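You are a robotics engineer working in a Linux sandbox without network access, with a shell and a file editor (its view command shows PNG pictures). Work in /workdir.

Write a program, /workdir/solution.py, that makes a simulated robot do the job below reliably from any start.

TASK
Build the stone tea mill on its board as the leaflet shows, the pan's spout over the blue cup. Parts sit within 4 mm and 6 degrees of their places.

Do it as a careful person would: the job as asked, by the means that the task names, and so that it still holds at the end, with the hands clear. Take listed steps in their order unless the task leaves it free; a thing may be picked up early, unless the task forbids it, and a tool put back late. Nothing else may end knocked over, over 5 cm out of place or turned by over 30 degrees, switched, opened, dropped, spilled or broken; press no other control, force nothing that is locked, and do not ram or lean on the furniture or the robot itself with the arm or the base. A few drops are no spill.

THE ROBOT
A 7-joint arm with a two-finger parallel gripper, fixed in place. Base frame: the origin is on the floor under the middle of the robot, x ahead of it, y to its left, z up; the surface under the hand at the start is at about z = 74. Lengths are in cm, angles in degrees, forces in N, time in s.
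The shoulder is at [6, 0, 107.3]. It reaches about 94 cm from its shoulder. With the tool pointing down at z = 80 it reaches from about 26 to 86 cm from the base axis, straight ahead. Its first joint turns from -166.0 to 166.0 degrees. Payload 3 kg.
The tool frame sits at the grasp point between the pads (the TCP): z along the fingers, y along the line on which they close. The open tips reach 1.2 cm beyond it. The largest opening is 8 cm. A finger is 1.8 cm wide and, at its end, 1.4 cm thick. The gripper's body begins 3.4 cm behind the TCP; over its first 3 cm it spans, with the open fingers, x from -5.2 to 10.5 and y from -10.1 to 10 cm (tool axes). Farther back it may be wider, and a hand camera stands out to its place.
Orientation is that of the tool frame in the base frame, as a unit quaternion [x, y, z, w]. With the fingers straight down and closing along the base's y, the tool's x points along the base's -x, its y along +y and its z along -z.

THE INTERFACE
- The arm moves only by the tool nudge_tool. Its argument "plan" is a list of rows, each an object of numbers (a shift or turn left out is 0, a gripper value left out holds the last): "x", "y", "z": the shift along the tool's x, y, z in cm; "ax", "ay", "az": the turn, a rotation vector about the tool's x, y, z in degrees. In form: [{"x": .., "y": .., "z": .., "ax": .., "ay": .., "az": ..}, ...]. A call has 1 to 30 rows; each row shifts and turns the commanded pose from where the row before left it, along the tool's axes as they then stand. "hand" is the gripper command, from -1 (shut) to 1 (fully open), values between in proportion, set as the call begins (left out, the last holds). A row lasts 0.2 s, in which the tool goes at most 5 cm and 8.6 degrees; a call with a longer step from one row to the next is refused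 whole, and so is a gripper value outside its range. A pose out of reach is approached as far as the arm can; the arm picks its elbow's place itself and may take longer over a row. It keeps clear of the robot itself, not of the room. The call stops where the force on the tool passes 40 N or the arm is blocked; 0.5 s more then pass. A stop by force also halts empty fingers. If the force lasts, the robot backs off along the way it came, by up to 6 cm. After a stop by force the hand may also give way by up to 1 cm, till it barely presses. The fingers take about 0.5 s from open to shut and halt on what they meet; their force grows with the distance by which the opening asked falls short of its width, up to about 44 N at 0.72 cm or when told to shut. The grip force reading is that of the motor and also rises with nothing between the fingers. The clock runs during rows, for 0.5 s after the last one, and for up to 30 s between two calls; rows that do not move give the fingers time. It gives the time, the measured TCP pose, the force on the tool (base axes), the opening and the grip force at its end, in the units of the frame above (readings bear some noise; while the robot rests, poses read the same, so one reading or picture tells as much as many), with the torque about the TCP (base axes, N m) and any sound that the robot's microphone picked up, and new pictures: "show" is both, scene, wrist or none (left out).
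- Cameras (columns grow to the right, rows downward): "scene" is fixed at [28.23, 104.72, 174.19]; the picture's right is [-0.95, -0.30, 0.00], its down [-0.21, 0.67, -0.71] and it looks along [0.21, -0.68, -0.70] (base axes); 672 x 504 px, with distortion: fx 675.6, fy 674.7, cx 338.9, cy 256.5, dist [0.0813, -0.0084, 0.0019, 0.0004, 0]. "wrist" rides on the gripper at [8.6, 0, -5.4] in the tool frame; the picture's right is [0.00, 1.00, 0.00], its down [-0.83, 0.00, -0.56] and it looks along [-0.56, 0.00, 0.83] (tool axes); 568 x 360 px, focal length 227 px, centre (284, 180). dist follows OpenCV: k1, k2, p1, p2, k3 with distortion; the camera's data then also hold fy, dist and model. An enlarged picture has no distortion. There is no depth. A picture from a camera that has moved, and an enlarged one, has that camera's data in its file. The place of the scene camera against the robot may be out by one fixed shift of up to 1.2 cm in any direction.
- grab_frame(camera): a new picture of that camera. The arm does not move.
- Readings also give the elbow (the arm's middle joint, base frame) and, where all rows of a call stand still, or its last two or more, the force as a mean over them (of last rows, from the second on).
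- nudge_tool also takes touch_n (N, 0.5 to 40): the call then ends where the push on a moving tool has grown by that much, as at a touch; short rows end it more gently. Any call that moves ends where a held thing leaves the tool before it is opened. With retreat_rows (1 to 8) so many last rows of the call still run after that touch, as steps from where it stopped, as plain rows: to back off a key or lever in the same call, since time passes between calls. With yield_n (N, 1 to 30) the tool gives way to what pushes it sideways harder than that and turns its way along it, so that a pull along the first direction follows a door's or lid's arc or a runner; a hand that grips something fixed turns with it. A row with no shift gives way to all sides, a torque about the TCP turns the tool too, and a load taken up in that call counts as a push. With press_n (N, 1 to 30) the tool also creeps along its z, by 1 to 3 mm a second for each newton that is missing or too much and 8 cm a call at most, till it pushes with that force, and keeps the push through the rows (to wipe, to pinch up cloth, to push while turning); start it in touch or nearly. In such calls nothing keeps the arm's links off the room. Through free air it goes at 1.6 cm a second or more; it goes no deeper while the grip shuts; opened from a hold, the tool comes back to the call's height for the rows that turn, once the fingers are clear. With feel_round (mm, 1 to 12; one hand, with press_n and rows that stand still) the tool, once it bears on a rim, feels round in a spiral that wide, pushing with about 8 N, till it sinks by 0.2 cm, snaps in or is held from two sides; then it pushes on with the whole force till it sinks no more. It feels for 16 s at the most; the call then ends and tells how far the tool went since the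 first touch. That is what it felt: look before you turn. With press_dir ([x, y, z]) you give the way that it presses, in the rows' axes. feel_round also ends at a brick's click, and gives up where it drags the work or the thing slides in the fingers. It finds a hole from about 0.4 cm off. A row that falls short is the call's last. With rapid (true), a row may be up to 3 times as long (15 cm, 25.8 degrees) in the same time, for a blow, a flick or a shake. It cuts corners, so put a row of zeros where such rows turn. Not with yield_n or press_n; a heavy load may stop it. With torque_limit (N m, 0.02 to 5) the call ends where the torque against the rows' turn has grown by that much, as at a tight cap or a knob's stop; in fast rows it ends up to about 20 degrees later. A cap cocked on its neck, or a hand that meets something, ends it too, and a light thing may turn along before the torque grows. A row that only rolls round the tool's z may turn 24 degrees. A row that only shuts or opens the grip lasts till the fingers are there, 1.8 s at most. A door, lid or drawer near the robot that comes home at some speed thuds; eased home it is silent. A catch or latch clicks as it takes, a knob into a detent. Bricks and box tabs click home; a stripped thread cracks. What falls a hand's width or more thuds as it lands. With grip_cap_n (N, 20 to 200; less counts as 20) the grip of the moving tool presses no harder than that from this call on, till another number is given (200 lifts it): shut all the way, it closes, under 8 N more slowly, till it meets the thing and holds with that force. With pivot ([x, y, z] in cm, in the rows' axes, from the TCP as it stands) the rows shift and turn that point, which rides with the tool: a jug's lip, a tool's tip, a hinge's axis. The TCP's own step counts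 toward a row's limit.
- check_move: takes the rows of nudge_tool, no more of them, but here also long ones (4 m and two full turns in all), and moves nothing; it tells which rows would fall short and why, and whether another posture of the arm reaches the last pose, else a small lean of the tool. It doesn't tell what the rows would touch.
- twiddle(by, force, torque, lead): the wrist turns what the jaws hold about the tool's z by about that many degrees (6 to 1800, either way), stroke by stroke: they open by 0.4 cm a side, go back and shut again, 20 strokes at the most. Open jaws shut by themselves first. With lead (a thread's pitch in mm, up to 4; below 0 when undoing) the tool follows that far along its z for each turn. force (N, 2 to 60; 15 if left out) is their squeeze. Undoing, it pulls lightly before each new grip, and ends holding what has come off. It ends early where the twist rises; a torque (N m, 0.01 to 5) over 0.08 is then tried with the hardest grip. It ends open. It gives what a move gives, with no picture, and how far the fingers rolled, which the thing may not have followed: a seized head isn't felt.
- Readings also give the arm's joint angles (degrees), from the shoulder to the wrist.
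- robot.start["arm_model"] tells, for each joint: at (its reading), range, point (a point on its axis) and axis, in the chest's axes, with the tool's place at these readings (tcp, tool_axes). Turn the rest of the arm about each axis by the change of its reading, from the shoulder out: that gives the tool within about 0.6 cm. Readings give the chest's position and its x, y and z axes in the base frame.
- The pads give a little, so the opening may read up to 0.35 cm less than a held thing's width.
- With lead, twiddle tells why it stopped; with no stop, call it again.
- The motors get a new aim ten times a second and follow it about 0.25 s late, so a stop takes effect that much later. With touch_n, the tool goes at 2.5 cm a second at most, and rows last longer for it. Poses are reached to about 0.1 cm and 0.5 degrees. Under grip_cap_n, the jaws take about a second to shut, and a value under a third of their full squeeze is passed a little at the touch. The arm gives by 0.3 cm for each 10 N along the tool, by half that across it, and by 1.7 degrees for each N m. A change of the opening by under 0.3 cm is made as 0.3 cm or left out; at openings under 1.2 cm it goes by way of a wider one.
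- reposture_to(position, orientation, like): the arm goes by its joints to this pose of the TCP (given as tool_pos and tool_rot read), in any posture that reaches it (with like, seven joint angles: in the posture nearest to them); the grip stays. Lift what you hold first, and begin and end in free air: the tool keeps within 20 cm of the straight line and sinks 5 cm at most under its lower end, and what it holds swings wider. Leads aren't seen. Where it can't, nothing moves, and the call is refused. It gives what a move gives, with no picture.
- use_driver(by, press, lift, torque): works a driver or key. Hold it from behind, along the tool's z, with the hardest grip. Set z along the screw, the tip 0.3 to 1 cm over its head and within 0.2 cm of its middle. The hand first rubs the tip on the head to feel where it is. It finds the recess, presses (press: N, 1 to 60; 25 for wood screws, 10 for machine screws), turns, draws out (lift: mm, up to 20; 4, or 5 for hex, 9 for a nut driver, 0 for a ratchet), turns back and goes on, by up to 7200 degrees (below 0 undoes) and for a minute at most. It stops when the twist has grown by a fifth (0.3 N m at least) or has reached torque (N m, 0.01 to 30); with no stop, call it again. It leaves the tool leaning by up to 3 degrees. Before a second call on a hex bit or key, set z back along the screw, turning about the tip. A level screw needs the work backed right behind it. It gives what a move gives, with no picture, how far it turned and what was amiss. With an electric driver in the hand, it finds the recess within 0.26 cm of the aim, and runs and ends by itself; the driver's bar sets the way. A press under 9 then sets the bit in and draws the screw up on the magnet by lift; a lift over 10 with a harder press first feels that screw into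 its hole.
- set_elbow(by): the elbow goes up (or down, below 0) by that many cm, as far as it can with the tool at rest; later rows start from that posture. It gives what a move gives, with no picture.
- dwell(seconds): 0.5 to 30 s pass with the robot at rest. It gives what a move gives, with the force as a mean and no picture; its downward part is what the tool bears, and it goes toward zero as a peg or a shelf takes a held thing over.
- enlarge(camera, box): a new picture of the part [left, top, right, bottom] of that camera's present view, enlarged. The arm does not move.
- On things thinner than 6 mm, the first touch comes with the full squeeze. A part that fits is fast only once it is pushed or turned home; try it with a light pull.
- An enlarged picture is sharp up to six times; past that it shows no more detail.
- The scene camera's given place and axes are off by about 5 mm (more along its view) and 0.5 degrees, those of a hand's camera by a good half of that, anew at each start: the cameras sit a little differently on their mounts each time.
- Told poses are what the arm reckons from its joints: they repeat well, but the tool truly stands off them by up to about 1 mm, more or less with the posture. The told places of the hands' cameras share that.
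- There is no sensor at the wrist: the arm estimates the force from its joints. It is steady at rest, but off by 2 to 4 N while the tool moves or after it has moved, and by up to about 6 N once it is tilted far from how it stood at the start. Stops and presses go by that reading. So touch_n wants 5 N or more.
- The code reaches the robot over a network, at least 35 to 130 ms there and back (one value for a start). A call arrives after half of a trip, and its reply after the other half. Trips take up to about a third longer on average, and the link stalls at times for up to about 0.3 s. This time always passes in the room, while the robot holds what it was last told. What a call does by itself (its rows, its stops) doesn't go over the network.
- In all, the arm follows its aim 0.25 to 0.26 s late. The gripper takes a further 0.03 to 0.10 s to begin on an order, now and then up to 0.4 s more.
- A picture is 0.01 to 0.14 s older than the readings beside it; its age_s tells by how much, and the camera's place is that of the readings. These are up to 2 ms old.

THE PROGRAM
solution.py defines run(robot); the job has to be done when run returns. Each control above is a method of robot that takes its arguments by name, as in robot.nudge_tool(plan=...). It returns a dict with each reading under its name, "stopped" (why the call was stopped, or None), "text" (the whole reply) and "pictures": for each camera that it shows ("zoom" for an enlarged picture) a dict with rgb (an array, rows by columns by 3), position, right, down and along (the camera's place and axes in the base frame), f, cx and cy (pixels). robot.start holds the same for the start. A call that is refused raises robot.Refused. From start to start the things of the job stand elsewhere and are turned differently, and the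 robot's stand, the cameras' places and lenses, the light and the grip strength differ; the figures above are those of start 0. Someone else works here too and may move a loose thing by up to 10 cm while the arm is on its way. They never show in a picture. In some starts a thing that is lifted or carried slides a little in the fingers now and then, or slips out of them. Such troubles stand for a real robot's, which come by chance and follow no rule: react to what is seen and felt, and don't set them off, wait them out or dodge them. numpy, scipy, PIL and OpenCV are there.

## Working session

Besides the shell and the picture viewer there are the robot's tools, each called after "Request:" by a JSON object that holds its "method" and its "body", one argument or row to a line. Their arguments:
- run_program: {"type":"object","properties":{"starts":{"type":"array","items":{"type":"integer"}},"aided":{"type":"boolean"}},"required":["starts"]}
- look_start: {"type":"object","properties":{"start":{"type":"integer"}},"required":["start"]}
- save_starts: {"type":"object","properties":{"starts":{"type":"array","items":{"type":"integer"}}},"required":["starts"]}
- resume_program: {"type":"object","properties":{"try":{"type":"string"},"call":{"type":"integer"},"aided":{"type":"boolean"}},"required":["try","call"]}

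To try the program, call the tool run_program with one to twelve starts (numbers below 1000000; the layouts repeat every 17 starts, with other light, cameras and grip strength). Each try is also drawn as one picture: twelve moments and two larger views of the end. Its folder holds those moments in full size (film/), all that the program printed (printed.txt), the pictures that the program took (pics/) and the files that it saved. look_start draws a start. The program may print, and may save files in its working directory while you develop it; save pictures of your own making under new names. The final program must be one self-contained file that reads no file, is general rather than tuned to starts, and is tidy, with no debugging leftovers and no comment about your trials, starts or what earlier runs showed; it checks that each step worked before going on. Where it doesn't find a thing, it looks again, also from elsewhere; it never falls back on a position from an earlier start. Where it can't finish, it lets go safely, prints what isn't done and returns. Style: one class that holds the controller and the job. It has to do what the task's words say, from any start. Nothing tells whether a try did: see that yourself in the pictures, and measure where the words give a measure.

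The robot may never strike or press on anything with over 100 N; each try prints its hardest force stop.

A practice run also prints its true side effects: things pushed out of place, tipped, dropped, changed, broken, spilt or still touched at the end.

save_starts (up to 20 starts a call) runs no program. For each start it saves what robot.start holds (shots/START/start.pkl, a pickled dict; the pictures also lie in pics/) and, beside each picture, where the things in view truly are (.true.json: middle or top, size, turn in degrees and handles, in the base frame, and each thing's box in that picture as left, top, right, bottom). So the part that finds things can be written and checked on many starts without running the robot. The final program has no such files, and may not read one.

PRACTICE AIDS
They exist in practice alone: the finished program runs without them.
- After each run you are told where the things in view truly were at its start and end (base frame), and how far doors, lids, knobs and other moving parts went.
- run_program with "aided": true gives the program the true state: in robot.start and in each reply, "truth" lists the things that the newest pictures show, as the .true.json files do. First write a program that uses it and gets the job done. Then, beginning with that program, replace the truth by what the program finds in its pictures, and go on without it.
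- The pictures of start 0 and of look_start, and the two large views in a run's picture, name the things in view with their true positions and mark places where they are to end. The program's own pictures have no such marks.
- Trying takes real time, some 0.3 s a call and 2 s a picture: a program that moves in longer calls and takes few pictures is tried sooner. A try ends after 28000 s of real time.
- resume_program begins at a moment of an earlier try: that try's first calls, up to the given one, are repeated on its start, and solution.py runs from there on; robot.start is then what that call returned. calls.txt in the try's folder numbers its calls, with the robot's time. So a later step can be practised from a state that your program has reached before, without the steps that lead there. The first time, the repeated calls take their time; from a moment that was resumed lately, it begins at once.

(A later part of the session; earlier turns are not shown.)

```bash
cd /workdir && cat src/f_room.py dev/wrap.py dev/inj_a.py dev/inj_b.py dev/inj_c.py dev/ed.py dev/sum.sh dev/show.sh
```

```text
# ---------------------------------------------------------------- room to move

CELL, MARGINS, FLOOR = 0.25, (0.15, 0.5, 1.0, 1.6, 2.4), TABLE + 0.25


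def to_polar(tool):
    """A tool pose as bearing, radius, height, turn against the arm and lean."""
    arm, upright = tool[:2, 3] - SHOULDER[:2], tool @ DOWN
    yaw = yaw_of(upright)
    lean = to_twist(turn('z', -yaw) @ upright)[3:5]
    return np.array([heading(arm), np.hypot(*arm), tool[2, 3], wrap(yaw - heading(arm), -135), *lean])


def from_polar(v):
    return (shift(*SHOULDER[:2]) @ turn('z', v[0]) @ shift(v[1], 0, v[2]) @ turn('z', v[3])
            @ from_twist([0, 0, 0, *v[4:], 0]) @ DOWN)


def paced(path, step):
    """Poses along a line of polar poses, at most a step apart and slow at both ends."""
    poses = [from_polar(v) for v in path]
    spent = np.cumsum([0] + [max(way / step, angle / 7.5) + 1e-6
                             for way, angle in map(apart, poses, poses[1:])])
    rows = np.arange(1, np.ceil(spent[-1]) + 3)
    done = np.cumsum(np.minimum(3, np.minimum(rows, rows[::-1])))
    return [from_polar([np.interp(share * spent[-1], spent, column) for column in np.transpose(path)])
            for share in done / done[-1] if spent[-1] > 0.01]


def lane(start, end, cost):
    """The line between two polar poses that swerves so as to gather the least of a cost."""
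    scale = np.array([np.radians(start[1] + end[1]) / 2, 1])
    way, straight = (end - start)[:2] * scale, np.linspace(start, end, 21)
    side, offsets = np.r_[unit(way)[::-1] * (-1, 1) / scale, 0, 0, 0, 0], np.arange(-24.0, 25, 3)
    jumps = np.abs(offsets - offsets[:, None])
    lengths = np.where(jumps < 7, np.hypot(jumps, np.linalg.norm(way) / 20), np.inf)
    total, tracks = np.where(offsets == 0, 0, np.inf), offsets[:, None]
    for stage in straight[1:]:
        options = total + lengths * [[cost(stage + offset * side)] for offset in offsets]
        total, tracks = options.min(1), np.c_[tracks[options.argmin(1)], offsets]
    track = np.r_[0, np.convolve(tracks[offsets == 0][0], (0.25, 0.5, 0.25), 'valid'), 0]
    path = straight + track[:, None] * side
    return np.vstack([*(np.linspace(a, b, 3, False) for a, b in zip(path, path[1:])), end])


def rows_along(poses):
    return [dict(zip(('x', 'y', 'z', 'ax', 'ay', 'az'), to_twist(inv(a) @ b).tolist()))
            for a, b in zip(poses, poses[1:])]


def wrist_of(tool):
    """The frame of the arm's wrist, which sits behind the hand and towards the elbow."""
    up, flange = -tool[:3, 2], apply(tool, (0, 0, -20.7))
    towards = flange - SHOULDER - (0, 0, 25)
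    out = unit(towards - up * (towards @ up))
    return frame(np.column_stack([out, np.cross(up, out), up]), flange - 8.8 * out)


def stretch_of(tool):
    return np.linalg.norm(wrist_of(tool)[:3, 3] - SHOULDER)


def within_reach(tool):
    arm = tool[:2, 3] - SHOULDER[:2]
    return (tool[2, 2] < -0.15
            and YAW_RANGE[0] < wrap(yaw_of(tool @ DOWN) - heading(arm), -135) < YAW_RANGE[1]
            and REACH[0] < stretch_of(tool) < REACH[1])


def cells(pts):
    return tuple(np.clip(pts[:, :2] / CELL + 480.5, 0, 959).astype(int).T)


def height_map(things):
    heights = np.zeros((960, 960), np.float32)
    for shape, pose in things:
        pts = apply(pose, skin_of(shape))
        np.maximum.at(heights, cells(pts), pts[:, 2])
    return heights


def lies_on(upper, lower):
    """Whether the thing in one height map is over that in another."""
    both = np.nonzero(upper * lower)
    return np.sign(upper[both] - lower[both]).sum() > 8


def make_relief(things):
    """A map of the heights of some things, with a layer grown by each of the margins."""
    heights, layers = height_map(things), []
    for margin in MARGINS:
        disc = cv2.getStructuringElement(cv2.MORPH_ELLIPSE, (2 * round(margin / CELL) + 1,) * 2)
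        layers.append(np.maximum(cv2.dilate(heights, disc) + margin, FLOOR))
    return np.dstack(layers)


def room_in(relief, level):
    """A map of the distances to the nearest thing that rises over a level."""
    return CELL * cv2.distanceTransform(np.uint8(relief[..., 0] <= level), cv2.DIST_L2, 5)


def shortfall(relief, tool, load):
    """How far the hand, with more points in its frame, must rise to keep each margin."""
    pts = np.vstack([apply(tool, np.vstack([BODY_POINTS, load])),
                     apply(wrist_of(tool), WRIST_POINTS)])
    return (relief[cells(pts)] - pts[:, 2:]).max(0)


def rate(relief, tool, load, play=0):
    """A pose of the tool, raised by up to some play, with a cost for being cramped or awkward."""
    if not within_reach(tool):
        return Record(cost=np.inf, tool=tool)
    short, polar = shortfall(relief, tool, load), to_polar(tool)
    lift = max(short[0], 0)
    cost = ((short > lift) @ (0, 8, 3, 1, 0.3) + 3 * lift + max(REACH[0] + 4 - stretch_of(tool), 0)
            + np.hypot(*polar[4:]) / 7 + ((polar[3] - 30) / 150) ** 2)
    return Record(cost=np.inf if lift > play else cost, tool=shift(z=lift) @ tool)


def cheapest(options):
    """The options that can be had, by their cost."""
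    return sorted((option for option in options if option.cost < np.inf), key=attrgetter('cost'))


def way_out(pose):
    """The direction in which the fingers come off a part: along it if it stands, else up."""
    return pose[:3, 2] * np.sign(pose[2, 2]) if abs(pose[2, 2]) > 0.7 else np.array([0, 0, 1.0])


def clear_of(shape, pose, tool):
    """A tool pose drawn back till the fingers are off a part."""
    way = way_out(pose)
    top = (apply(pose, skin_of(shape)) @ way).max()
    return shift(*way * (top - tool[:3, 3] @ way + 2)) @ tool


def grips_of(part, hold, pose):
    """Poses of the tool in a part's frame that come from above and keep the hand off it."""
    way, hand = way_out(pose), np.vstack([hold.load[::3], BODY_POINTS[BODY_POINTS[:, 2] > -7]])
    endwise = hold.line == 'z'
    for spin, flip in product(hold.spins, (0, 180) if part.faces == 1 or endwise else (0,)):
        level = turn('z', spin) @ shift(*hold.at) @ hold.axes @ turn('z', flip)
        slant = abs((pose @ level)[:3, 1] @ way)
        if slant < (0.5 if len(hold.spins) == 1 else 0.15 if endwise else 0.09):
            for pitch in [0] if endwise else range(-180, 180, 10):
                grip = level @ turn('y', pitch) @ DOWN
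                if ((pose @ grip)[2, 2] < -0.45
                        and outside_shape(part.shape, apply(grip, hand)).min() > 0.05):
                    yield grip


def rests_of(part, hold, grip):
    """Poses in which a gripped part may be put on the table, each with a cost for its lean."""
    if hold.line == 'z':
        return [Record(cost=60, pose=resting(part.shape, DOWN @ inv(grip)))]
    level = turn('z', 90 - heading(grip[:2, 1])) @ shift(*-part.shape.middle)
    return [Record(cost=25 + abs(lean) / 3, pose=resting(part.shape, turn('y', lean) @ level))
            for lean in {side * lean for lean in hold.leans for side in (-1, 1)} - {-180}]



# ======== development wrapper
import pickle, os, time as _time, traceback
np.set_printoptions(precision=2, suppress=True, linewidth=200)
_EV = []; _OUT = open('log.txt', 'w'); _S = Record(n=0, truth=[], b=None, depth=0, t=0, quiet=0, seen={})
DROP = {}
_NAMES = {id(v): k for k, v in globals().items() if isinstance(v, Record) and hasattr(v, 'solid')}
_TRUE = {'mill leg':'LEG','powder cup':'CUP','mill seat':'SEAT','copper pan':'PAN','bed stone':'BED','runner stone':'RUNNER','crank arm':'CRANK','crank handle':'HANDLE','hopper':'HOPPER','mill brush':'BRUSH','peg rack':'RACK','mill board':'BOARD','leaflet':'LEAFLET'}
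def _log(*a): print(f'{_S.n:3d}', ' ' * _S.depth, *a, file=_OUT, flush=True)
_print = print
def print(*a, **k):
    if 'file' not in k: _log('PRINT', *a); a = (f'[{_S.n}]',) + tuple(str(x)[:90] for x in a)
    _print(*a, **k)
class _Proxy:
    def __init__(s, r): s._r = r; s.start = r.start; s.Refused = r.Refused; _S.truth = r.start.get('truth') or []
    def __getattr__(s, name):
        f = getattr(s._r, name)
        def g(**kw):
            _S.n += 1
            r = f(**kw)
            if r.get('truth'):
                _S.truth = r['truth']
                for t in r['truth']: _S.seen[t['name'], tuple(np.round(np.array(t['centre']) / 3)) if t['name'] == 'mill leg' else 0] = (_S.n, t)
            _S.t = r.get('time', _S.t); _S.j = r.get('joint angles', getattr(_S, 'j', None))
            if name == 'check_move' and 'would fall short' in r: _log('check_move', str(r['would fall short'])[:100])
            if name == 'nudge_tool' and (r['stopped'] or len(kw) > 1):
                _log('nudge', len(kw['plan']), {k: np.round(v, 2).tolist() for k, v in kw.items() if k != 'plan'}, 'pos', np.array(r['tool_pos']), 'F', np.array(r['wrist_force']), 'w', r['grip_width'], r['finger_force'], str(r['stopped'] or '')[:60])
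            for k in r:
                if 'sound' in k or 'heard' in k: _log('SOUND', r[k])
            return r
        return g
_make_view = make_view
def make_view(p, m, o):
    v = _make_view(p, m, o); v.n = _S.n; _EV.append(('view', _S.n, o)); return v
def _against_truth(shape, pose):
    n = _NAMES[id(shape)]; mid = apply(pose, shape.middle)
    T = [t for t in _S.truth if _TRUE.get(t['name']) == n]
    if not T: return ''
    t = min(T, key=lambda t: np.linalg.norm(mid - t['centre']))
    ye = '' if shape.round and n != 'RUNNER' else ' yaw %.1f' % wrap(yaw_of(pose) - t['yaw'] - 180 * (n == 'CRANK'))
    return f"| vs truth {mid - t['centre']}{ye} tilt {t['tilt']}"
_fit = fit; _search = search
def fit(shape, pose, views, slack, others=(), axes=None, **k):
    f = _fit(shape, pose, views, slack, others, axes, **k)
    if not _S.quiet:
        ax = frame(pos=apply(pose, shape.middle)) if axes is None else axes
        d = to_twist(inv(ax) @ f.pose @ inv(pose) @ ax)
        _log('fit' if k.get('reach') != 0.2 else 'fit0', _NAMES[id(shape)], 'q %.2f n %d' % (f.quality, f.count), 'moved %.2f/%.1f lean %.1f' % (np.linalg.norm(d[:3]), np.linalg.norm(d[3:]), lean_of(f.pose)), _against_truth(shape, f.pose))
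        _EV.append(('fit', _S.n, _NAMES[id(shape)], pose, f.pose, [v.n for v in views], [(_NAMES[id(s)], p) for s, p in others], _S.b.mount, slack, axes, _S.truth))
    return f
def search(shape, *a, **k):
    t = _time.time(); _S.quiet += 1; fs = _search(shape, *a, **k); _S.quiet -= 1; f = fs[0] if fs else None
    _log('search', _NAMES[id(shape)], *(['none'] if f is None else ['q %.2f merit %.2f' % (f.quality, f.merit), apply(f.pose, shape.middle), 'yaw %.0f lean %.0f' % (yaw_of(f.pose), lean_of(f.pose)), _against_truth(shape, f.pose)]), '%.0fs' % (_time.time() - t))
    return fs
def _traced(name):
    f = getattr(TeaMillBuilder, name)
    def g(s, *a, **k):
        _log(name, *[x for x in a if isinstance(x, (str, bool)) or getattr(x, 'shape', 0) == (3,)], 't=%.0f' % _S.t); _S.depth += 1
        if name in ('work_on', 'check'): pickle.dump({k: v for k, v in vars(s).items() if k not in ('robot', 'survey')}, open(f'state_{_S.n:04d}.pkl', 'wb'))
        if name == 'find_tumbled': _EV.append(('tumbled', _S.n, a[0], [v.n for v in a[1]], a[2], dict(s.poses), s.colour, s.mount, _S.truth))
        try: return f(s, *a, **k)
        finally:
            if name == 'withdraw': _log('joints', _S.j)
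            if name == 'review': _log('mounted', len(s.mounted), 'lost', list(s.lost))
            if name == 'grasp' and s.held: _log('hold', s.hold.at, 'polar', to_polar(s.tool).round(0), 'j1 %.0f' % _S.j[0])
            _S.depth -= 1
    setattr(TeaMillBuilder, name, g)
for _n in 'survey seek rake find_socket work_on grasp insert set_down check review find_tumbled withdraw'.split():
    if hasattr(TeaMillBuilder, _n): _traced(_n)
_follow = TeaMillBuilder.follow
def _dropping(s, poses, **o):
    if s.held and len(poses) > 14 and not o and _S.rng.random() < DROP.get(s.held, 0):
        DROP[s.held] = 0; k = int(_S.rng.integers(0, len(poses) - 2))
        rows = rows_along([s.tool] + poses); _log('INJECT drop', s.held, 'row', k, 'of', len(rows))
        for first in range(0, k, 30): s.read(s.robot.nudge_tool(plan=rows[first:min(k, first + 30)]))
        s.robot.nudge_tool(plan=rows[k:k + 2], hand=min(1, (s.opening + 1.2) / 4 - 1))
        r = dict(s.robot.nudge_tool(plan=[{'x': 0}])); r['stopped'] = 'the held thing left the tool'
        _log('bottom at %.1f' % (apply(s.poses[s.held], skin_of(SHAPES[s.held]))[:, 2].min() - TABLE), 'inland %.1f' % s.inland(s.middle(s.held)))
        s.read(r)
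    return _follow(s, poses, **o)
TeaMillBuilder.follow = _dropping
def _verdict():
    T = [t for n, t in _S.seen.values() if n > _S.n - 25]; B = [t for t in T if t['name'] == 'mill board']
    if not B: return
    B = shift(*B[0]['centre'][:2], TABLE) @ turn('z', B[0]['yaw']); out = []
    W = {'powder cup': (5.05, 0, 3.4), 'mill seat': (-5.75, 0, 10.2), 'copper pan': (-4.25, 0, 10.85), 'bed stone': (-5.75, 0, 13.05), 'runner stone': (-5.75, 0, 15.5), 'crank arm': (-5.75, -5.65, 15.4), 'crank handle': (-5.75, -7.62, 17.6), 'hopper': (-5.75, 0, 18.2), 'mill brush': (9.95, 4.2, 6.05)}
    for t in T:
        p = apply(inv(B), t['centre'])
        if t['name'] == 'mill leg': e = min(np.linalg.norm(p - (*a, 5.4)) for a in LEGS_AT)
        elif t['name'] in W: e = np.linalg.norm(p - W[t['name']])
        else: continue
        y = wrap(t['yaw'] - yaw_of(B) + 90 * (t['name'] != 'copper pan')) if t['name'] in ('copper pan', 'runner stone', 'crank arm') else 0
        out.append((t['name'].split()[-1 if 'mill' in t['name'] or 'crank' in t['name'] else 0], round(e, 2), round(y), t['tilt']))
    _log('VERDICT', len(out), 'max %.2f' % max(o[1] for o in out), [f'{n} {e} y{y} t{t}' for n, e, y, t in out if e > 0.25 or abs(y) > 2 or t > 2])
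def run(robot):
    t0 = _time.time(); _S.rng = np.random.default_rng(int(abs(np.sum(robot.start['tool_pos'])) * 1000))
    b = _S.b = TeaMillBuilder(_Proxy(robot))
    try:
        if RESUME:
            _S.n = int(RESUME[-8:-4]); tool = b.tool; vars(b).update(pickle.load(open(RESUME, 'rb')))
            b.survey = lambda: None
        b.build(); _verdict()
    except BaseException:
        _log(traceback.format_exc()); _print('CRASH', traceback.format_exc()[-300:])
    finally:
        pickle.dump(_EV, open('events.pkl', 'wb')); _log('real %.0f s' % (_time.time() - t0), 'mount', to_twist(inv(MOUNT) @ b.mount))

DROP.update({name: 0.5 for name in PARTS})

DROP.update({name: 0.3 for name in PARTS}); DROP.update({'hopper': 0.7, 'cup': 0.7, 'crank arm': 0.6, 'brush': 0.6})
_check = TeaMillBuilder.check
def _skewing(s):
    if not getattr(_S, 'skewed', 0):
        _S.skewed = 1; a = _S.rng.choice([-25, -8, 8, 25]); _log('INJECT crank turned', a)
        s.grasp('crank handle', s.plan('crank handle', False))
        axis, start = shift(*s.poses['runner stone'][:3, 3]), s.tool
        s.follow([axis @ turn('z', x) @ inv(axis) @ start for x in np.linspace(0, a, 21)[1:]], touch_n=12)
        if abs(a) > 10:
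            for name in ('runner stone', 'crank arm'): s.poses[name] = s.tool @ inv(start) @ s.poses[name]
        s.let_go()
    return _check(s)
TeaMillBuilder.check = _skewing
_work = TeaMillBuilder.work_on
def _shifting(s, name):
    if not hasattr(_S, 'when'): _S.when = _S.rng.choice(['leg 1', 'leg 2', 'leg 3', 'seat', 'cup', 'none', 'none', 'none'])
    if name == _S.when:
        _S.when = None; d = 6 * unit(_S.rng.normal(size=2)); _log('INJECT board belief', d)
        s.update('board', shift(*d) @ s.poses['board'])
    return _work(s, name)
TeaMillBuilder.work_on = _shifting

_assemble = TeaMillBuilder.assemble
def _anew(s):
    s.lose('brush'); return _assemble(s)
TeaMillBuilder.assemble = _anew
_check = TeaMillBuilder.check
def _skewing(s):
    if not getattr(_S, 'skewed', 0):
        _S.skewed = 1; a = _S.rng.choice([-25, -8, 8, 25]); _log('INJECT crank turned', a)
        s.grasp('crank handle', s.plan('crank handle', False))
        axis, start = shift(*s.poses['runner stone'][:3, 3]), s.tool
        s.follow([axis @ turn('z', x) @ inv(axis) @ start for x in np.linspace(0, a, 21)[1:]], touch_n=12)
        if abs(a) > 10:
            for name in ('runner stone', 'crank arm'): s.poses[name] = s.tool @ inv(start) @ s.poses[name]
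        s.let_go()
    return _check(s)
TeaMillBuilder.check = _skewing
import re
class Ed:
    def __init__(s,f): s.f='/workdir/'+(f if '/' in f else [x for x in __import__('glob').glob('src/%s_*.py'%f,root_dir='/workdir')][0]); s.s=open(s.f).read()
    def sub(s,a,b):
        assert s.s.count(a)==1,(a,s.s.count(a)); s.s=s.s.replace(a,b); open(s.f,'w').write(s.s)
    def method(s,name,new):
        m=re.search(r'    def %s\(self.*?(?=\n    def |\n    # -----|\n\ndef )'%name,s.s,re.S); assert m,name
        s.s=s.s[:m.start()]+new.lstrip('\n')+s.s[m.end():]; open(s.f,'w').write(s.s)
    def func(s,name,new):
        m=re.search(r'^def %s\(.*?(?=\n\n\S|\n*\Z)'%name,s.s,re.S|re.M); assert m,name
        s.s=s.s[:m.start()]+new.strip('\n')+('\n' if s.s[m.end():].strip() else '')+s.s[m.end():]; open(s.f,'w').write(s.s)
A,B,C,D,E,F,G=map(Ed,'abcdefg'); W=Ed('dev/wrap.py')
#!/bin/bash
# sum.sh NNN : one-line-ish summaries
for d in /workdir/runs/$1_start*; do echo "== $(basename $d)"; grep -hE "PRINT|VERDICT|INJECT|bottom at|Error|real " $d/log.txt | cut -c1-${2:-170}; done
#!/bin/bash
# show.sh run from to [width]
awk -v a=$2 -v b=$3 '$1>=a && $1<=b' /workdir/runs/$1/log.txt | cut -c1-${4:-175}
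```

```bash
cd /workdir && ls runs/027_start29 | head -50; dev/show.sh 027_start29 1000 1112 190
```

```text
calls.txt
events.pkl
film
film.png
log.txt
pics
printed.txt
solution.py
state_0905.pkl
state_0925.pkl
state_0970.pkl
state_1009.pkl
state_1029.pkl
state_1050.pkl
state_1137.pkl
state_1150.pkl
state_1176.pkl
state_1199.pkl
state_1256.pkl
state_1296.pkl
state_1322.pkl
state_1345.pkl
1001   fit0 HANDLE q 0.71 n 90 moved 0.14/0.1 lean 2.4 | vs truth [-0.1   0.08  0.02] tilt 2
1001   fit HANDLE q 0.71 n 90 moved 0.14/0.1 lean 2.4 | vs truth [-0.1   0.08  0.02] tilt 2
1002   nudge 4 {'touch_n': 8} pos [ 6.86 42.4  96.24] F [ 1.4  0.6 -2.2] w 3.35 0.1 
1003   nudge 8 {'touch_n': 8} pos [ 7.06 42.55 92.33] F [ 1.5 -0.4  1.1] w 3.35 0.0 
1004   fit0 HANDLE q 0.73 n 88 moved 0.03/0.3 lean 2.2 | vs truth [-0.09  0.1   0.02] tilt 2
1004   fit HANDLE q 0.73 n 88 moved 0.03/0.3 lean 2.2 | vs truth [-0.09  0.1   0.02] tilt 2
1005   nudge 1 {'hand': -1.0, 'grip_cap_n': 200} pos [ 7.04 42.55 92.34] F [ 1.5 -0.2  1.3] w 1.86 44.3 
1005   hold (0, 0, 3.8) polar [ 89.  43.  92. -18.  -1.  -2.] j1 -46
1006  nudge 20 {'touch_n': 12} pos [ 6.27 43.31 92.36] F [ 1.5 -1.2 -0.6] w 1.86 44.2 
1007  nudge 1 {'hand': -0.15, 'grip_cap_n': 200} pos [ 6.27 43.31 92.36] F [ 0.6 -0.4 -0.4] w 3.35 0.2 
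1009  fit0 HANDLE q 0.72 n 91 moved 0.15/0.6 lean 2.4 | vs truth [-0.05  0.02  0.01] tilt 2
1009  fit HANDLE q 0.72 n 91 moved 0.15/0.6 lean 2.4 | vs truth [-0.05  0.02  0.01] tilt 2
1009  check t=1264
1009   review [14.14 45.85 74.  ] t=1264
1029    fit0 BOARD q 0.50 n 1312 moved 0.16/0.0 lean 0.0 | vs truth [0.02 0.17 0.02] yaw -0.0 tilt 0
1029    fit BOARD q 0.50 n 1310 moved 0.16/0.0 lean 0.0 | vs truth [0.02 0.17 0.02] yaw -0.0 tilt 0
1029    fit0 LEAFLET q 0.80 n 380 moved 0.19/0.2 lean 0.0 | vs truth [-0.03  0.14  0.11] yaw -0.1 tilt 0
1029    fit LEAFLET q 0.80 n 380 moved 0.19/0.2 lean 0.0 | vs truth [-0.03  0.14  0.11] yaw -0.1 tilt 0
1029    fit0 BRUSH q 0.60 n 1385 moved 0.32/1.0 lean 0.3 | vs truth [-0.12  0.14  0.05] tilt 0
1029    fit BRUSH q 0.61 n 1381 moved 0.32/0.8 lean 0.2 | vs truth [-0.12  0.14  0.05] tilt 0
1029    fit0 HOPPER q 0.67 n 3100 moved 0.18/0.2 lean 0.2 | vs truth [-0.1   0.06 -0.04] tilt 0
1029    fit HOPPER q 0.67 n 3104 moved 0.18/0.2 lean 0.2 | vs truth [-0.1   0.06 -0.04] tilt 0
1029    fit0 HANDLE q 0.61 n 734 moved 0.13/0.3 lean 2.4 | vs truth [-0.02  0.04  0.05] tilt 2
1029    fit HANDLE q 0.62 n 734 moved 0.13/1.9 lean 2.4 | vs truth [-0.03  0.04  0.05] tilt 2
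1029    fit0 CRANK q 0.08 n 604 moved 0.15/4.4 lean 1.7 | vs truth [ 0.58 -0.35 -0.06] yaw 3.7 tilt 2
1029    fit CRANK q 0.51 n 588 moved 0.70/8.2 lean 3.0 | vs truth [-0.07  0.05  0.01] yaw 0.0 tilt 2
1029    fit0 RUNNER q 0.57 n 966 moved 0.19/0.4 lean 0.3 | vs truth [-0.12  0.07  0.  ] yaw 6.7 tilt 0
1029    fit RUNNER q 0.58 n 964 moved 0.19/5.6 lean 0.4 | vs truth [-0.13  0.07 -0.  ] yaw 1.0 tilt 0
1029    fit0 PAN q 0.52 n 2443 moved 0.14/0.6 lean 0.0 | vs truth [-0.1   0.04 -0.12] yaw 0.3 tilt 0
1029    fit PAN q 0.52 n 2440 moved 0.14/0.6 lean 0.0 | vs truth [-0.1   0.04 -0.12] yaw 0.3 tilt 0
1029    fit0 CUP q 0.58 n 1487 moved 0.11/1.3 lean 1.3 | vs truth [-0.12  0.13  0.03] tilt 0
1029    fit CUP q 0.58 n 1494 moved 0.11/3.6 lean 1.3 | vs truth [-0.13  0.12  0.03] tilt 0
1029    mounted 11 lost []
1029  work_on crank arm t=1281
1029   withdraw t=1281
1032    joints [73.9, -14.9, 1.9, 135.2, 0.4, 59.6, -0.3]
1032   grasp crank handle t=1293
1034    nudge 1 {'hand': -0.15, 'grip_cap_n': 200} pos [ 17.27  44.59 106.97] F [ 1.   0.8 -1.3] w 3.35 0.1 
1037    fit0 HANDLE q 0.73 n 91 moved 0.03/0.3 lean 2.6 | vs truth [-0.02  0.01  0.04] tilt 2
1037    fit HANDLE q 0.73 n 91 moved 0.03/0.3 lean 2.6 | vs truth [-0.02  0.01  0.04] tilt 2
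1038    nudge 4 {'touch_n': 8} pos [ 6.11 43.08 96.27] F [0.9 0.9 0.3] w 3.35 0.0 
1039    nudge 8 {'touch_n': 8} pos [ 6.24 43.21 92.45] F [ 1.   0.9 -1.3] w 3.35 0.1 
1040    fit0 HANDLE q 0.72 n 90 moved 0.05/0.4 lean 2.4 | vs truth [ 0.    0.03 -0.01] tilt 2
1040    fit HANDLE q 0.72 n 89 moved 0.06/0.4 lean 2.3 | vs truth [ 0.    0.03 -0.01] tilt 2
1041    nudge 1 {'hand': -1.0, 'grip_cap_n': 200} pos [ 6.24 43.2  92.44] F [ 0.9  0.8 -1.2] w 1.84 44.2 
1041    hold (0, 0, 3.8) polar [ 90.  43.  92. -27.  -1.  -2.] j1 76
1043   fit HANDLE q 0.65 n 104 moved 0.02/0.3 lean 2.1 | vs truth [-0.1   0.12 -0.02] tilt 2
1043   set_down t=1304
1046    fit HANDLE q 0.70 n 103 moved 0.01/0.0 lean 0.3 | vs truth [-0.06  0.11  0.02] tilt 0
1047    nudge 9 {'touch_n': 6} pos [41.38 40.3  77.82] F [ 0.9 -0.1 -0.8] w 1.84 44.3 stopped in row 9: the force on the tool changed by as much a
1048    nudge 1 {'hand': -0.15, 'grip_cap_n': 200} pos [41.38 40.29 77.81] F [ 0.9 -0.3 -1. ] w 3.43 0.1 
1050    fit0 HANDLE q 0.73 n 101 moved 0.04/0.3 lean 0.3 | vs truth [-0.06  0.01  0.  ] tilt 0
1050    fit HANDLE q 0.73 n 101 moved 0.04/0.3 lean 0.3 | vs truth [-0.06  0.01  0.  ] tilt 0
1050  work_on crank arm t=1316
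1050   grasp crank arm t=1316
1052    nudge 1 {'hand': -0.1, 'grip_cap_n': 200} pos [41.37 40.31 83.08] F [ 0.3  1.  -1. ] w 3.43 0.1 
1055    fit0 CRANK q 0.73 n 71 moved 0.08/0.1 lean 3.1 | vs truth [-0.12  0.02 -0.04] yaw 0.1 tilt 2
1055    fit CRANK q 0.73 n 71 moved 0.08/0.1 lean 3.1 | vs truth [-0.12  0.02 -0.04] yaw 0.1 tilt 2
1056    nudge 4 {'touch_n': 8} pos [ 6.18 43.1  91.7 ] F [-0.2  0.8  2.2] w 3.43 0.1 
1057    nudge 4 {'touch_n': 8} pos [ 6.29 43.19 90.09] F [2.5 1.2 0.2] w 3.43 0.1 
1058    fit0 CRANK q 0.79 n 63 moved 0.07/0.3 lean 3.3 | vs truth [-0.16 -0.02 -0.09] yaw 0.1 tilt 2
1058    fit CRANK q 0.79 n 63 moved 0.07/0.3 lean 3.3 | vs truth [-0.16 -0.02 -0.09] yaw 0.1 tilt 2
1059    nudge 1 {'hand': -1.0, 'grip_cap_n': 200} pos [ 6.27 43.21 90.11] F [2.6 1.4 0.9] w 2.16 44.4 
1059    hold (0, 0, 1.5) polar [ 90.  43.  90. 128.  -1.  13.] j1 71
1061   fit CRANK q 0.77 n 109 moved 0.05/0.5 lean 2.9 | vs truth [-0.05  0.02 -0.08] yaw -0.0 tilt 3
1061   insert crank arm t=1330
1064    fit CRANK q 0.67 n 109 moved 0.01/0.2 lean 0.1 | vs truth [-0.05  0.08 -0.12] yaw 0.3 tilt 1
1065    fit0 RUNNER q 0.42 n 98 moved 0.12/0.1 lean 0.0 | vs truth [-0.11  0.09  0.04] yaw 6.6 tilt 0
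1065    fit RUNNER q 0.42 n 98 moved 0.12/0.0 lean 0.0 | vs truth [-0.11  0.08  0.04] yaw 6.7 tilt 0
1068    fit CRANK q 0.75 n 109 moved 0.01/0.5 lean 0.3 | vs truth [-0.04  0.01 -0.11] yaw -0.3 tilt 1
1069    nudge 4 {'touch_n': 6} pos [ 5.3  40.77 90.4 ] F [ 0.5  0.9 -0.8] w 2.16 43.7 
1070    nudge 10 {'touch_n': 6} pos [ 5.68 41.15 90.42] F [-2.5 -3.6  0.4] w 2.16 44.0 stopped in row 5: the force on the tool changed by as much a
1071    nudge 8 {'touch_n': 6} pos [ 6.49 42.05 90.44] F [-1.3 -2.3  0.7] w 2.16 43.7 stopped in row 7: the force on the tool changed by as much a
1072    nudge 3 {'touch_n': 6} pos [ 6.58 42.09 90.47] F [-2.6 -2.9  1.2] w 2.16 44.0 stopped in row 3: the force on the tool changed by as much a
1073    nudge 5 {'touch_n': 20} pos [ 5.13 40.64 90.3 ] F [ 0.3  0.5 -1.3] w 2.16 44.0 
1076    fit CRANK q 0.69 n 109 moved 0.01/0.5 lean 0.7 | vs truth [-0.12  0.02 -0.01] yaw -0.3 tilt 1
1077    fit0 RUNNER q 0.60 n 97 moved 0.36/0.1 lean 0.0 | vs truth [-0.12  0.09  0.02] yaw 6.4 tilt 0
1077    fit RUNNER q 0.60 n 97 moved 0.36/0.2 lean 0.0 | vs truth [-0.12  0.09  0.02] yaw 6.4 tilt 0
1080    fit CRANK q 0.65 n 109 moved 0.15/1.0 lean 0.8 | vs truth [-0.    0.12  0.08] yaw 0.3 tilt 1
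1081    nudge 4 {'touch_n': 6} pos [ 5.46 40.89 90.23] F [ 1.2  1.2 -0.3] w 2.16 44.1 
1082    nudge 11 {'touch_n': 6} pos [ 5.76 41.2  90.27] F [-3.4 -2.5  0.2] w 2.16 43.8 stopped in row 5: the force on the tool changed by as much a
1083    nudge 9 {'touch_n': 6} pos [ 6.62 42.16 90.25] F [-1.9 -2.5  1. ] w 2.16 44.0 stopped in row 8: the force on the tool changed by as much a
1084    nudge 4 {'touch_n': 6} pos [ 6.66 42.17 90.24] F [-2.8 -2.5  0.7] w 2.16 44.0 stopped in row 3: the force on the tool changed by as much a
1085    nudge 4 {'touch_n': 20} pos [ 5.38 40.79 90.17] F [ 0.7  1.9 -0.1] w 2.16 43.7 
1088    fit CRANK q 0.66 n 109 moved 0.12/1.0 lean 1.2 | vs truth [-0.08 -0.01 -0.08] yaw 0.1 tilt 2
1089    fit0 RUNNER q 0.76 n 95 moved 0.04/0.0 lean 0.0 | vs truth [-0.09  0.   -0.01] yaw 6.4 tilt 0
1089    fit RUNNER q 0.76 n 95 moved 0.04/0.0 lean 0.0 | vs truth [-0.09  0.   -0.01] yaw 6.4 tilt 0
1092    fit CRANK q 0.72 n 109 moved 0.05/0.3 lean 0.7 | vs truth [-0.1   0.12  0.07] yaw -0.2 tilt 0
1093    nudge 4 {'touch_n': 6} pos [ 5.8  40.67 90.32] F [ 0.2  1.9 -0.1] w 2.16 43.8 
1094    nudge 11 {'touch_n': 6} pos [ 6.22 41.05 90.35] F [-1.  -0.9 -0.5] w 2.16 44.6 stopped in row 5: the force on the tool changed by as much a
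1095    nudge 8 {'touch_n': 6} pos [ 6.93 41.78 90.43] F [-1.  -0.3 -0.5] w 2.16 43.8 stopped in row 7: the force on the tool changed by as much a
1096    nudge 4 {'touch_n': 6} pos [ 6.92 41.8  90.42] F [-2.8 -1.6  0.3] w 2.16 44.1 stopped in row 3: the force on the tool changed by as much a
1097    nudge 4 {'touch_n': 20} pos [ 5.76 40.59 90.28] F [-0.4  0.1 -0.3] w 2.16 43.9 
1100    fit CRANK q 0.68 n 109 moved 0.05/0.4 lean 0.3 | vs truth [-0.11  0.08 -0.  ] yaw 0.5 tilt 1
1101    fit0 RUNNER q 0.78 n 96 moved 0.08/0.0 lean 0.0 | vs truth [-0.08  0.08 -0.03] yaw 7.4 tilt 0
1101    fit RUNNER q 0.77 n 97 moved 0.08/0.0 lean 0.0 | vs truth [-0.08  0.08 -0.03] yaw 7.4 tilt 0
1104    fit CRANK q 0.72 n 109 moved 0.06/0.3 lean 0.6 | vs truth [-0.01  0.12  0.04] yaw 0.4 tilt 0
1105    nudge 3 {'touch_n': 6} pos [ 5.4  41.23 90.36] F [ 0.5 -0.3 -0.5] w 2.16 44.1 
1106    nudge 10 {'touch_n': 6} pos [ 5.94 41.72 90.42] F [-1.7 -2.9  0. ] w 2.16 43.8 stopped in row 6: the force on the tool changed by as much a
1107    nudge 7 {'touch_n': 6} pos [ 6.51 42.29 90.37] F [-0.3 -1.4  0. ] w 2.16 44.1 stopped in row 5: the force on the tool changed by as much a
1108    nudge 4 {'touch_n': 6} pos [ 6.51 42.29 90.4 ] F [-0.5 -0.8 -0.7] w 2.16 43.3 stopped in row 3: the force on the tool changed by as much a
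1109    nudge 4 {'touch_n': 20} pos [ 5.25 41.13 90.29] F [ 2.4  1.2 -1. ] w 2.16 43.9 
1109  PRINT crank arm: it does not go in
1109  set_down t=1389
1111   nudge 30 {'touch_n': 12} pos [ 1.67 67.93 77.44] F [ 1.8  2.2 -1.4] w 2.16 44.0 
1112   nudge 1 {'touch_n': 12} pos [ 1.63 68.37 77.48] F [-0.8  0.3 -1. ] w 2.16 44.3 
```

```bash
cd /workdir && dev/show.sh 027_start29 1112 1370 170 | grep -vE "fit0|nudge [0-9]+ \{'touch_n': (8|20)" | head -150
```

```text
1112   nudge 1 {'touch_n': 12} pos [ 1.63 68.37 77.48] F [-0.8  0.3 -1. ] w 2.16 44.3 
1113   fit CRANK q 0.72 n 109 moved 0.02/0.2 lean 0.2 | vs truth [-0.15  0.    0.01] yaw -0.3 tilt 1
1114   nudge 10 {'touch_n': 6} pos [ 1.55 68.51 75.5 ] F [ 0.9  1.6 -0.1] w 2.16 43.8 stopped in row 10: the force on the tool changed by as much 
1115   nudge 1 {'hand': -0.1, 'grip_cap_n': 200} pos [ 1.55 68.51 75.5 ] F [ 0.8  1.5 -0.6] w 3.65 0.1 
1117   fit CRANK q 0.82 n 112 moved 0.04/0.4 lean 0.4 | vs truth [-0.06  0.05 -0.03] yaw -0.2 tilt 0
1117  review [ 6.55 42.57 89.42] t=1414
1137   fit BOARD q 0.62 n 1300 moved 0.15/0.2 lean 0.0 | vs truth [ 0.01  0.19 -0.04] yaw -0.2 tilt 0
1137   fit BRUSH q 0.61 n 517 moved 0.07/0.1 lean 0.0 | vs truth [-0.02  0.1   0.04] tilt 0
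1137   fit HOPPER q 0.56 n 1857 moved 0.17/0.3 lean 0.3 | vs truth [-0.04  0.08 -0.03] tilt 0
1137   fit RUNNER q 0.46 n 812 moved 0.25/7.3 lean 1.7 | vs truth [-0.05  0.08 -0.26] yaw 0.1 tilt 0
1137   fit PAN q 0.52 n 2229 moved 0.13/0.1 lean 0.0 | vs truth [ 0.    0.05 -0.09] yaw 0.2 tilt 0
1137   fit CUP q 0.58 n 1547 moved 0.13/2.7 lean 2.4 | vs truth [-0.    0.13  0.03] tilt 0
1137   mounted 9 lost []
1137  work_on runner stone t=1431
1137   grasp hopper t=1431
1139    nudge 1 {'hand': 0.8, 'grip_cap_n': 200} pos [10.46 47.12 99.17] F [-0.4  1.   0.1] w 7.26 0.0 
1142    fit HOPPER q 0.69 n 319 moved 0.03/0.3 lean 0.3 | vs truth [-0.04  0.08 -0.05] tilt 0
1145    fit HOPPER q 0.61 n 305 moved 0.05/0.1 lean 0.3 | vs truth [-0.07  0.12 -0.07] tilt 0
1146    nudge 1 {'hand': -1.0, 'grip_cap_n': 25} pos [12.65 48.09 93.42] F [ 0.9  0.  -0.9] w 5.59 22.2 
1146    hold (0, 0, 3.1) polar [82. 49. 93. 33. -0. -0.] j1 107
1148   fit HOPPER q 0.59 n 318 moved 0.05/0.4 lean 0.2 | vs truth [-0.06  0.05 -0.03] tilt 0
1148   set_down t=1446
1150    nudge 25 {} pos [25.11 44.35 90.15] F [2.1 0.4 0.3] w 3.67 0.0 stopped in row 9: the held thing left the tool; the commande
1150    SOUND thud
1150  work_on runner stone t=1448
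1150   find_socket t=1448
1153    fit RUNNER q 0.60 n 167 moved 0.07/0.0 lean 0.1 | vs truth [-0.05  0.16  0.06] yaw 0.5 tilt 0
1153    fit RUNNER q 0.62 n 167 moved 0.02/0.1 lean 0.1 | vs truth [-0.06  0.15  0.08] yaw 0.6 tilt 0
1153   grasp runner stone t=1451
1155    nudge 1 {'hand': 0.07, 'grip_cap_n': 200} pos [11.96 42.83 98.02] F [-0.2  1.  -0.9] w 4.29 0.1 
1158    fit RUNNER q 0.59 n 208 moved 0.05/0.6 lean 0.1 | vs truth [-0.02  0.11  0.06] yaw -0.0 tilt 0
1161    fit RUNNER q 0.55 n 168 moved 0.04/0.5 lean 0.1 | vs truth [-0.04  0.09  0.04] yaw -0.0 tilt 0
1162    nudge 1 {'hand': -1.0, 'grip_cap_n': 200} pos [15.4  47.62 91.27] F [ 0.6 -2.4  0.1] w 3.24 43.8 
1162    hold (0, 2.8, 3.9) polar [79. 49. 91. -1. -0.  0.] j1 98
1164   fit RUNNER q 0.67 n 173 moved 0.05/0.5 lean 0.5 | vs truth [-0.03  0.1   0.05] yaw -0.1 tilt 0
1164   insert runner stone t=1461
1167    fit RUNNER q 0.64 n 172 moved 0.02/0.2 lean 0.2 | vs truth [-0.09  0.08 -0.01] yaw -0.1 tilt 0
1168    fit BED q 0.79 n 285 moved 0.10/0.0 lean 0.0 | vs truth [-0.09  0.13  0.01] tilt 0
1171    fit RUNNER q 0.67 n 172 moved 0.01/0.3 lean 0.2 | vs truth [-0.1   0.1   0.07] yaw 0.2 tilt 0
1172    nudge 4 {'touch_n': 6} pos [15.45 47.85 94.08] F [ 0.   1.7 -5.8] w 3.24 43.7 
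1173    nudge 13 {'touch_n': 6} pos [15.42 47.91 91.29] F [ 0.3  0.6 -6.5] w 3.27 44.2 stopped in row 13: the force on the tool changed by as much 
1174   nudge 1 {'hand': 0.07, 'grip_cap_n': 200} pos [15.42 47.9  91.31] F [ 0.4  1.6 -1.1] w 4.27 0.1 
1176   fit RUNNER q 0.60 n 214 moved 0.03/0.2 lean 0.2 | vs truth [-0.09  0.09  0.04] yaw 0.6 tilt 0
1176  work_on crank arm t=1474
1176   grasp crank arm t=1474
1178    nudge 1 {'hand': -0.1, 'grip_cap_n': 200} pos [15.41 47.87 95.05] F [ 1.3  1.  -0.1] w 3.56 0.1 
1181    fit CRANK q 0.83 n 111 moved 0.03/0.0 lean 0.0 | vs truth [-0.05  0.07 -0.01] yaw -0.2 tilt 0
1184    fit CRANK q 0.83 n 103 moved 0.00/0.0 lean 0.0 | vs truth [-0.05  0.06  0.  ] yaw -0.2 tilt 0
1185    nudge 1 {'hand': -1.0, 'grip_cap_n': 200} pos [ 1.66 68.55 75.59] F [ 1.5  0.  -2. ] w 2.16 43.8 
1185    hold (0, 0, 1.5) polar [ 94.  69.  76. -34.  -0.   0.] j1 101
1187   fit CRANK q 0.69 n 103 moved 0.05/0.6 lean 0.5 | vs truth [-0.12  0.06 -0.02] yaw 0.4 tilt 0
1187   insert crank arm t=1486
1190    fit CRANK q 0.64 n 103 moved 0.02/0.6 lean 0.6 | vs truth [-0.1   0.03  0.01] yaw 0.5 tilt 1
1191    fit RUNNER q 0.67 n 180 moved 0.02/0.0 lean 0.0 | vs truth [-0.1   0.08 -0.  ] yaw 0.5 tilt 0
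1194    fit CRANK q 0.73 n 98 moved 0.02/0.4 lean 0.4 | vs truth [-0.03  0.    0.02] yaw 0.4 tilt 0
1195    nudge 4 {'touch_n': 6} pos [ 5.36 41.12 90.4 ] F [ 0.9 -0.8 -2.4] w 2.16 43.8 
1196    nudge 11 {'touch_n': 6} pos [ 7.13 42.81 90.39] F [-1.5 -5.  -0.5] w 2.16 43.9 
1197   nudge 1 {'hand': -0.1, 'grip_cap_n': 200} pos [ 7.13 42.81 90.4 ] F [ 0.9 -0.9 -1.1] w 3.54 0.1 
1199   fit CRANK q 0.81 n 61 moved 0.17/1.8 lean 1.7 | vs truth [-0.07  0.04 -0.06] yaw 0.4 tilt 2
1199  work_on crank handle t=1504
1199   grasp crank handle t=1504
1201    nudge 1 {'hand': -0.15, 'grip_cap_n': 200} pos [ 7.18 42.92 93.53] F [ 1.5 -0.3 -2.2] w 3.54 0.0 
1204    fit HANDLE q 0.75 n 99 moved 0.02/0.0 lean 0.0 | vs truth [-0.04  0.01  0.  ] tilt 0
1207    fit HANDLE q 0.80 n 102 moved 0.02/0.0 lean 0.0 | vs truth [-0.04 -0.01 -0.  ] tilt 0
1208    nudge 1 {'hand': -1.0, 'grip_cap_n': 200} pos [41.31 40.29 77.8 ] F [-0.2  0.3 -0.9] w 1.86 44.7 
1208    hold (0, 0, 3.8) polar [49. 54. 78. 41.  0.  0.] j1 57
1210   fit HANDLE q 0.80 n 102 moved 0.06/1.0 lean 0.9 | vs truth [-0.07  0.04  0.04] tilt 1
1210   insert crank handle t=1518
1212    nudge 24 {} pos [30.07 44.   87.56] F [-0.4  0.1 -1.2] w 0.0 33.4 stopped in row 9: the held thing left the tool; the commande
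1212  PRINT crank handle: it slipped out of the fingers
1212  set_down t=1521
1212  review [30.03 44.07 86.55] t=1521
1232   find_tumbled hopper [30.03 44.07 75.12] t=1539
1232    search HOPPER q 0.09 merit 0.03 [29.66 43.87 76.33] yaw -0 lean 5 | vs truth [ 7.56 -1.53 -2.07] tilt 58 1s
1232    search HOPPER q 0.62 merit 0.42 [22.04 45.45 78.47] yaw 54 lean 58 | vs truth [-0.06  0.05  0.07] tilt 58 4s
1232    fit HOPPER q 0.51 n 1705 moved 0.02/3.0 lean 58.0 | vs truth [-0.05  0.05  0.08] tilt 58
1244    search HOPPER q 0.12 merit 0.05 [31.35 42.19 75.85] yaw 1 lean 10 | vs truth [ 9.25 -3.21 -2.55] tilt 58 0s
1244    search HOPPER q 0.64 merit 0.39 [22.07 45.43 78.47] yaw 128 lean 60 | vs truth [-0.03  0.03  0.07] tilt 58 2s
1244    fit HOPPER q 0.56 n 709 moved 0.03/0.8 lean 59.5 | vs truth [-0.02  0.04  0.09] tilt 58
1244   find_tumbled crank handle [30.03 44.07 75.12] t=1554
1244    search HANDLE q 0.77 merit 0.71 [32.03 44.01 76.81] yaw 12 lean 0 | vs truth [-0.07  0.11  0.01] tilt 0 1s
1244    search HANDLE q 0.77 merit 0.64 [32.03 44.01 76.81] yaw 92 lean 0 | vs truth [-0.07  0.11  0.01] tilt 0 3s
1244    fit HANDLE q 0.64 n 1018 moved 0.01/3.9 lean 0.5 | vs truth [-0.07  0.11  0.01] tilt 0
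1256    search HANDLE q 0.79 merit 0.75 [32.05 44.01 76.79] yaw 14 lean 0 | vs truth [-0.05  0.11 -0.01] tilt 0 1s
1256    search HANDLE q 0.80 merit 0.70 [32.04 44.01 76.78] yaw 32 lean 0 | vs truth [-0.06  0.11 -0.02] tilt 0 2s
1256    fit HANDLE q 0.68 n 600 moved 0.01/12.8 lean 0.4 | vs truth [-0.05  0.11 -0.01] tilt 0
1256   fit BOARD q 0.59 n 1592 moved 0.13/0.1 lean 0.0 | vs truth [-0.1   0.01 -0.01] yaw -0.2 tilt 0
1256   fit RACK q 0.74 n 1061 moved 0.13/0.0 lean 0.0 | vs truth [-0.02 -0.05 -0.1 ] yaw 0.3 tilt 0
1256   fit LEAFLET q 0.88 n 310 moved 0.15/0.2 lean 0.0 | vs truth [-0.02  0.24  0.07] yaw 0.0 tilt 0
1256   fit BRUSH q 0.59 n 1630 moved 0.08/0.3 lean 0.2 | vs truth [-0.04  0.04  0.02] tilt 0
1256   fit HOPPER q 0.50 n 1715 moved 0.02/1.5 lean 58.0 | vs truth [-0.04  0.05  0.08] tilt 58
1256   fit HANDLE q 0.60 n 1014 moved 0.03/5.5 lean 0.6 | vs truth [-0.07  0.11  0.01] tilt 0
1256   fit RUNNER q 0.58 n 128 moved 0.21/2.2 lean 2.1 | vs truth [-0.07  0.05 -0.17] yaw 0.1 tilt 0
1256   fit PAN q 0.51 n 924 moved 0.09/0.6 lean 0.0 | vs truth [-0.03 -0.   -0.09] yaw -0.3 tilt 0
1256   fit CUP q 0.66 n 1450 moved 0.12/0.6 lean 0.5 | vs truth [-0.09  0.03  0.01] tilt 0
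1256   mounted 11 lost []
1256  work_on crank handle t=1575
1256   grasp hopper t=1575
1256    rake hopper t=1575
1257     nudge 1 {'hand': -1.0, 'grip_cap_n': 200} pos [29.92 44.36 88.05] F [ 0.9  1.4 -1.2] w 0.0 34.0 
1261     nudge 15 {'touch_n': 5} pos [21.45 44.6  82.96] F [ 0.7  1.1 -0.1] w 0.0 33.7 stopped in row 15: the force on the tool changed by as much 
1262     nudge 10 {'touch_n': 15} pos [26.1  46.32 82.96] F [ 0.1  1.8 -1. ] w 0.0 33.9 
1263  PRINT crank handle: no grip is within reach
1263  set_down t=1600
1263  review [22.06 45.45 78.48] t=1600
1284   fit BOARD q 0.58 n 1508 moved 0.04/0.0 lean 0.0 | vs truth [-0.09  0.03  0.02] yaw -0.1 tilt 0
1284   fit LEAFLET q 0.88 n 288 moved 0.15/0.1 lean 0.0 | vs truth [0.02 0.18 0.08] yaw 0.1 tilt 0
1284   fit BRUSH q 0.62 n 1772 moved 0.04/1.3 lean 0.1 | vs truth [-0.05  0.07  0.05] tilt 0
1284   fit HOPPER q 0.07 n 1606 moved 0.56/3.0 lean 61.0 | vs truth [-5.58 -0.75  2.29] tilt 58
1284   fit HANDLE q 0.57 n 861 moved 0.01/3.1 lean 1.1 | vs truth [-0.05  0.13 -0.  ] tilt 0
1284   fit CRANK q 0.70 n 251 moved 0.22/1.0 lean 2.5 
1284   fit RUNNER q 0.58 n 1183 moved 0.03/0.4 lean 0.2 | vs truth [-0.07  0.09  0.07] yaw 0.1 tilt 0
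1284   fit PAN q 0.50 n 1852 moved 0.06/0.1 lean 0.0 | vs truth [-0.02  0.01 -0.09] yaw -0.2 tilt 0
1284   fit CUP q 0.62 n 1990 moved 0.03/1.4 lean 0.7 | vs truth [-0.1   0.03  0.03] tilt 0
1284   find_tumbled hopper [22.06 45.45 80.13] t=1621
1284    search HOPPER q 0.23 merit 0.18 [27.69 47.07 75.15] yaw 5 lean 16 | vs truth [ 0.19  0.37 -0.85] tilt 58 2s
1284    search HOPPER q 0.59 merit 0.43 [27.39 46.82 76.12] yaw -107 lean 58 | vs truth [-0.11  0.12  0.12] tilt 58 3s
1284    fit HOPPER q 0.51 n 2450 moved 0.01/0.2 lean 57.9 | vs truth [-0.11  0.12  0.13] tilt 58
1296    search HOPPER q 0.28 merit 0.21 [27.53 47.02 75.14] yaw 1 lean 19 | vs truth [ 0.03  0.32 -0.86] tilt 58 1s
1296    search HOPPER q 0.61 merit 0.46 [27.39 46.79 76.11] yaw -62 lean 58 | vs truth [-0.11  0.09  0.11] tilt 58 2s
1296    fit HOPPER q 0.53 n 1740 moved 0.00/0.8 lean 57.6 | vs truth [-0.11  0.09  0.11] tilt 58
1296   fit HOPPER q 0.51 n 2435 moved 0.04/0.6 lean 57.9 | vs truth [-0.11  0.12  0.13] tilt 58
1296   mounted 11 lost []
1296  work_on crank handle t=1639
1296   withdraw t=1639
1298    joints [110.6, -19.5, -39.8, 134.8, -14.0, 61.1, 10.8]
1298   grasp crank handle t=1647
1300    nudge 1 {'hand': -0.15, 'grip_cap_n': 200} pos [ 23.    42.73 107.01] F [ 1.2  0.9 -1.5] w 3.4 0.1 
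1303    fit HANDLE q 0.76 n 101 moved 0.08/0.0 lean 0.0 | vs truth [-0.08  0.1  -0.  ] tilt 0
1306    fit HANDLE q 0.82 n 103 moved 0.02/0.0 lean 0.0 | vs truth [-0.07  0.09 -0.01] tilt 0
1307    nudge 1 {'hand': -1.0, 'grip_cap_n': 200} pos [32.13 43.96 77.71] F [ 1.5  0.6 -0.9] w 1.86 44.4 
1307    hold (0, 0, 3.8) polar [ 59.  51.  78. -62.   0.  -0.] j1 92
1309   fit HANDLE q 0.80 n 103 moved 0.02/0.4 lean 0.3 | vs truth [-0.07  0.07 -0.03] tilt 0
1309   insert crank handle t=1660
1313    fit HANDLE q 0.75 n 103 moved 0.07/0.4 lean 2.9 | vs truth [-0.16  0.04 -0.05] tilt 2
1314    fit CRANK q 0.68 n 83 moved 0.15/0.8 lean 2.8 | vs truth [-0.09  0.04 -0.06] yaw 0.4 tilt 2
1317    fit HANDLE q 0.74 n 103 moved 0.02/0.2 lean 2.7 | vs truth [-0.17  0.04 -0.12] tilt 2
1318    nudge 4 {'touch_n': 6} pos [ 7.01 42.62 93.9 ] F [ 0.6  0.5 -0.3] w 1.84 44.1 
1319    nudge 8 {'touch_n': 6} pos [ 7.06 42.64 92.32] F [ 1.   0.3 -0.2] w 1.84 43.9 stopped in row 8: the force on the tool changed by as much a
1320   nudge 1 {'hand': -0.15, 'grip_cap_n': 200} pos [ 7.06 42.64 92.31] F [ 1.1  0.4 -1.5] w 3.43 0.0 
1322   fit HANDLE q 0.87 n 90 moved 0.10/1.2 lean 2.5 | vs truth [-0.14  0.09 -0.02] tilt 2
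1322  work_on hopper t=1677
1322   grasp hopper t=1677
1324    nudge 1 {'hand': 0.8, 'grip_cap_n': 200} pos [ 6.98 42.53 97.62] F [1.1 0.4 0.6] w 7.24 0.0 
1327    fit HOPPER q 0.56 n 298 moved 0.13/0.8 lean 57.5 | vs truth [-0.17  0.06  0.02] tilt 58
1330    fit HOPPER q 0.57 n 288 moved 0.07/0.2 lean 57.4 | vs truth [-0.16  0.06  0.09] tilt 58
1331    nudge 1 {'hand': -1.0, 'grip_cap_n': 25} pos [28.48 47.21 76.72] F [ 1.5  0.9 -0.6] w 5.56 22.1 
1331    hold (0, 0, 3.1) polar [ 65.  52.  77. -36.   3.  38.] j1 83
1333   fit HOPPER q 0.56 n 290 moved 0.06/0.2 lean 57.5 | vs truth [-0.11  0.    0.03] tilt 58
1333   insert hopper t=1693
```

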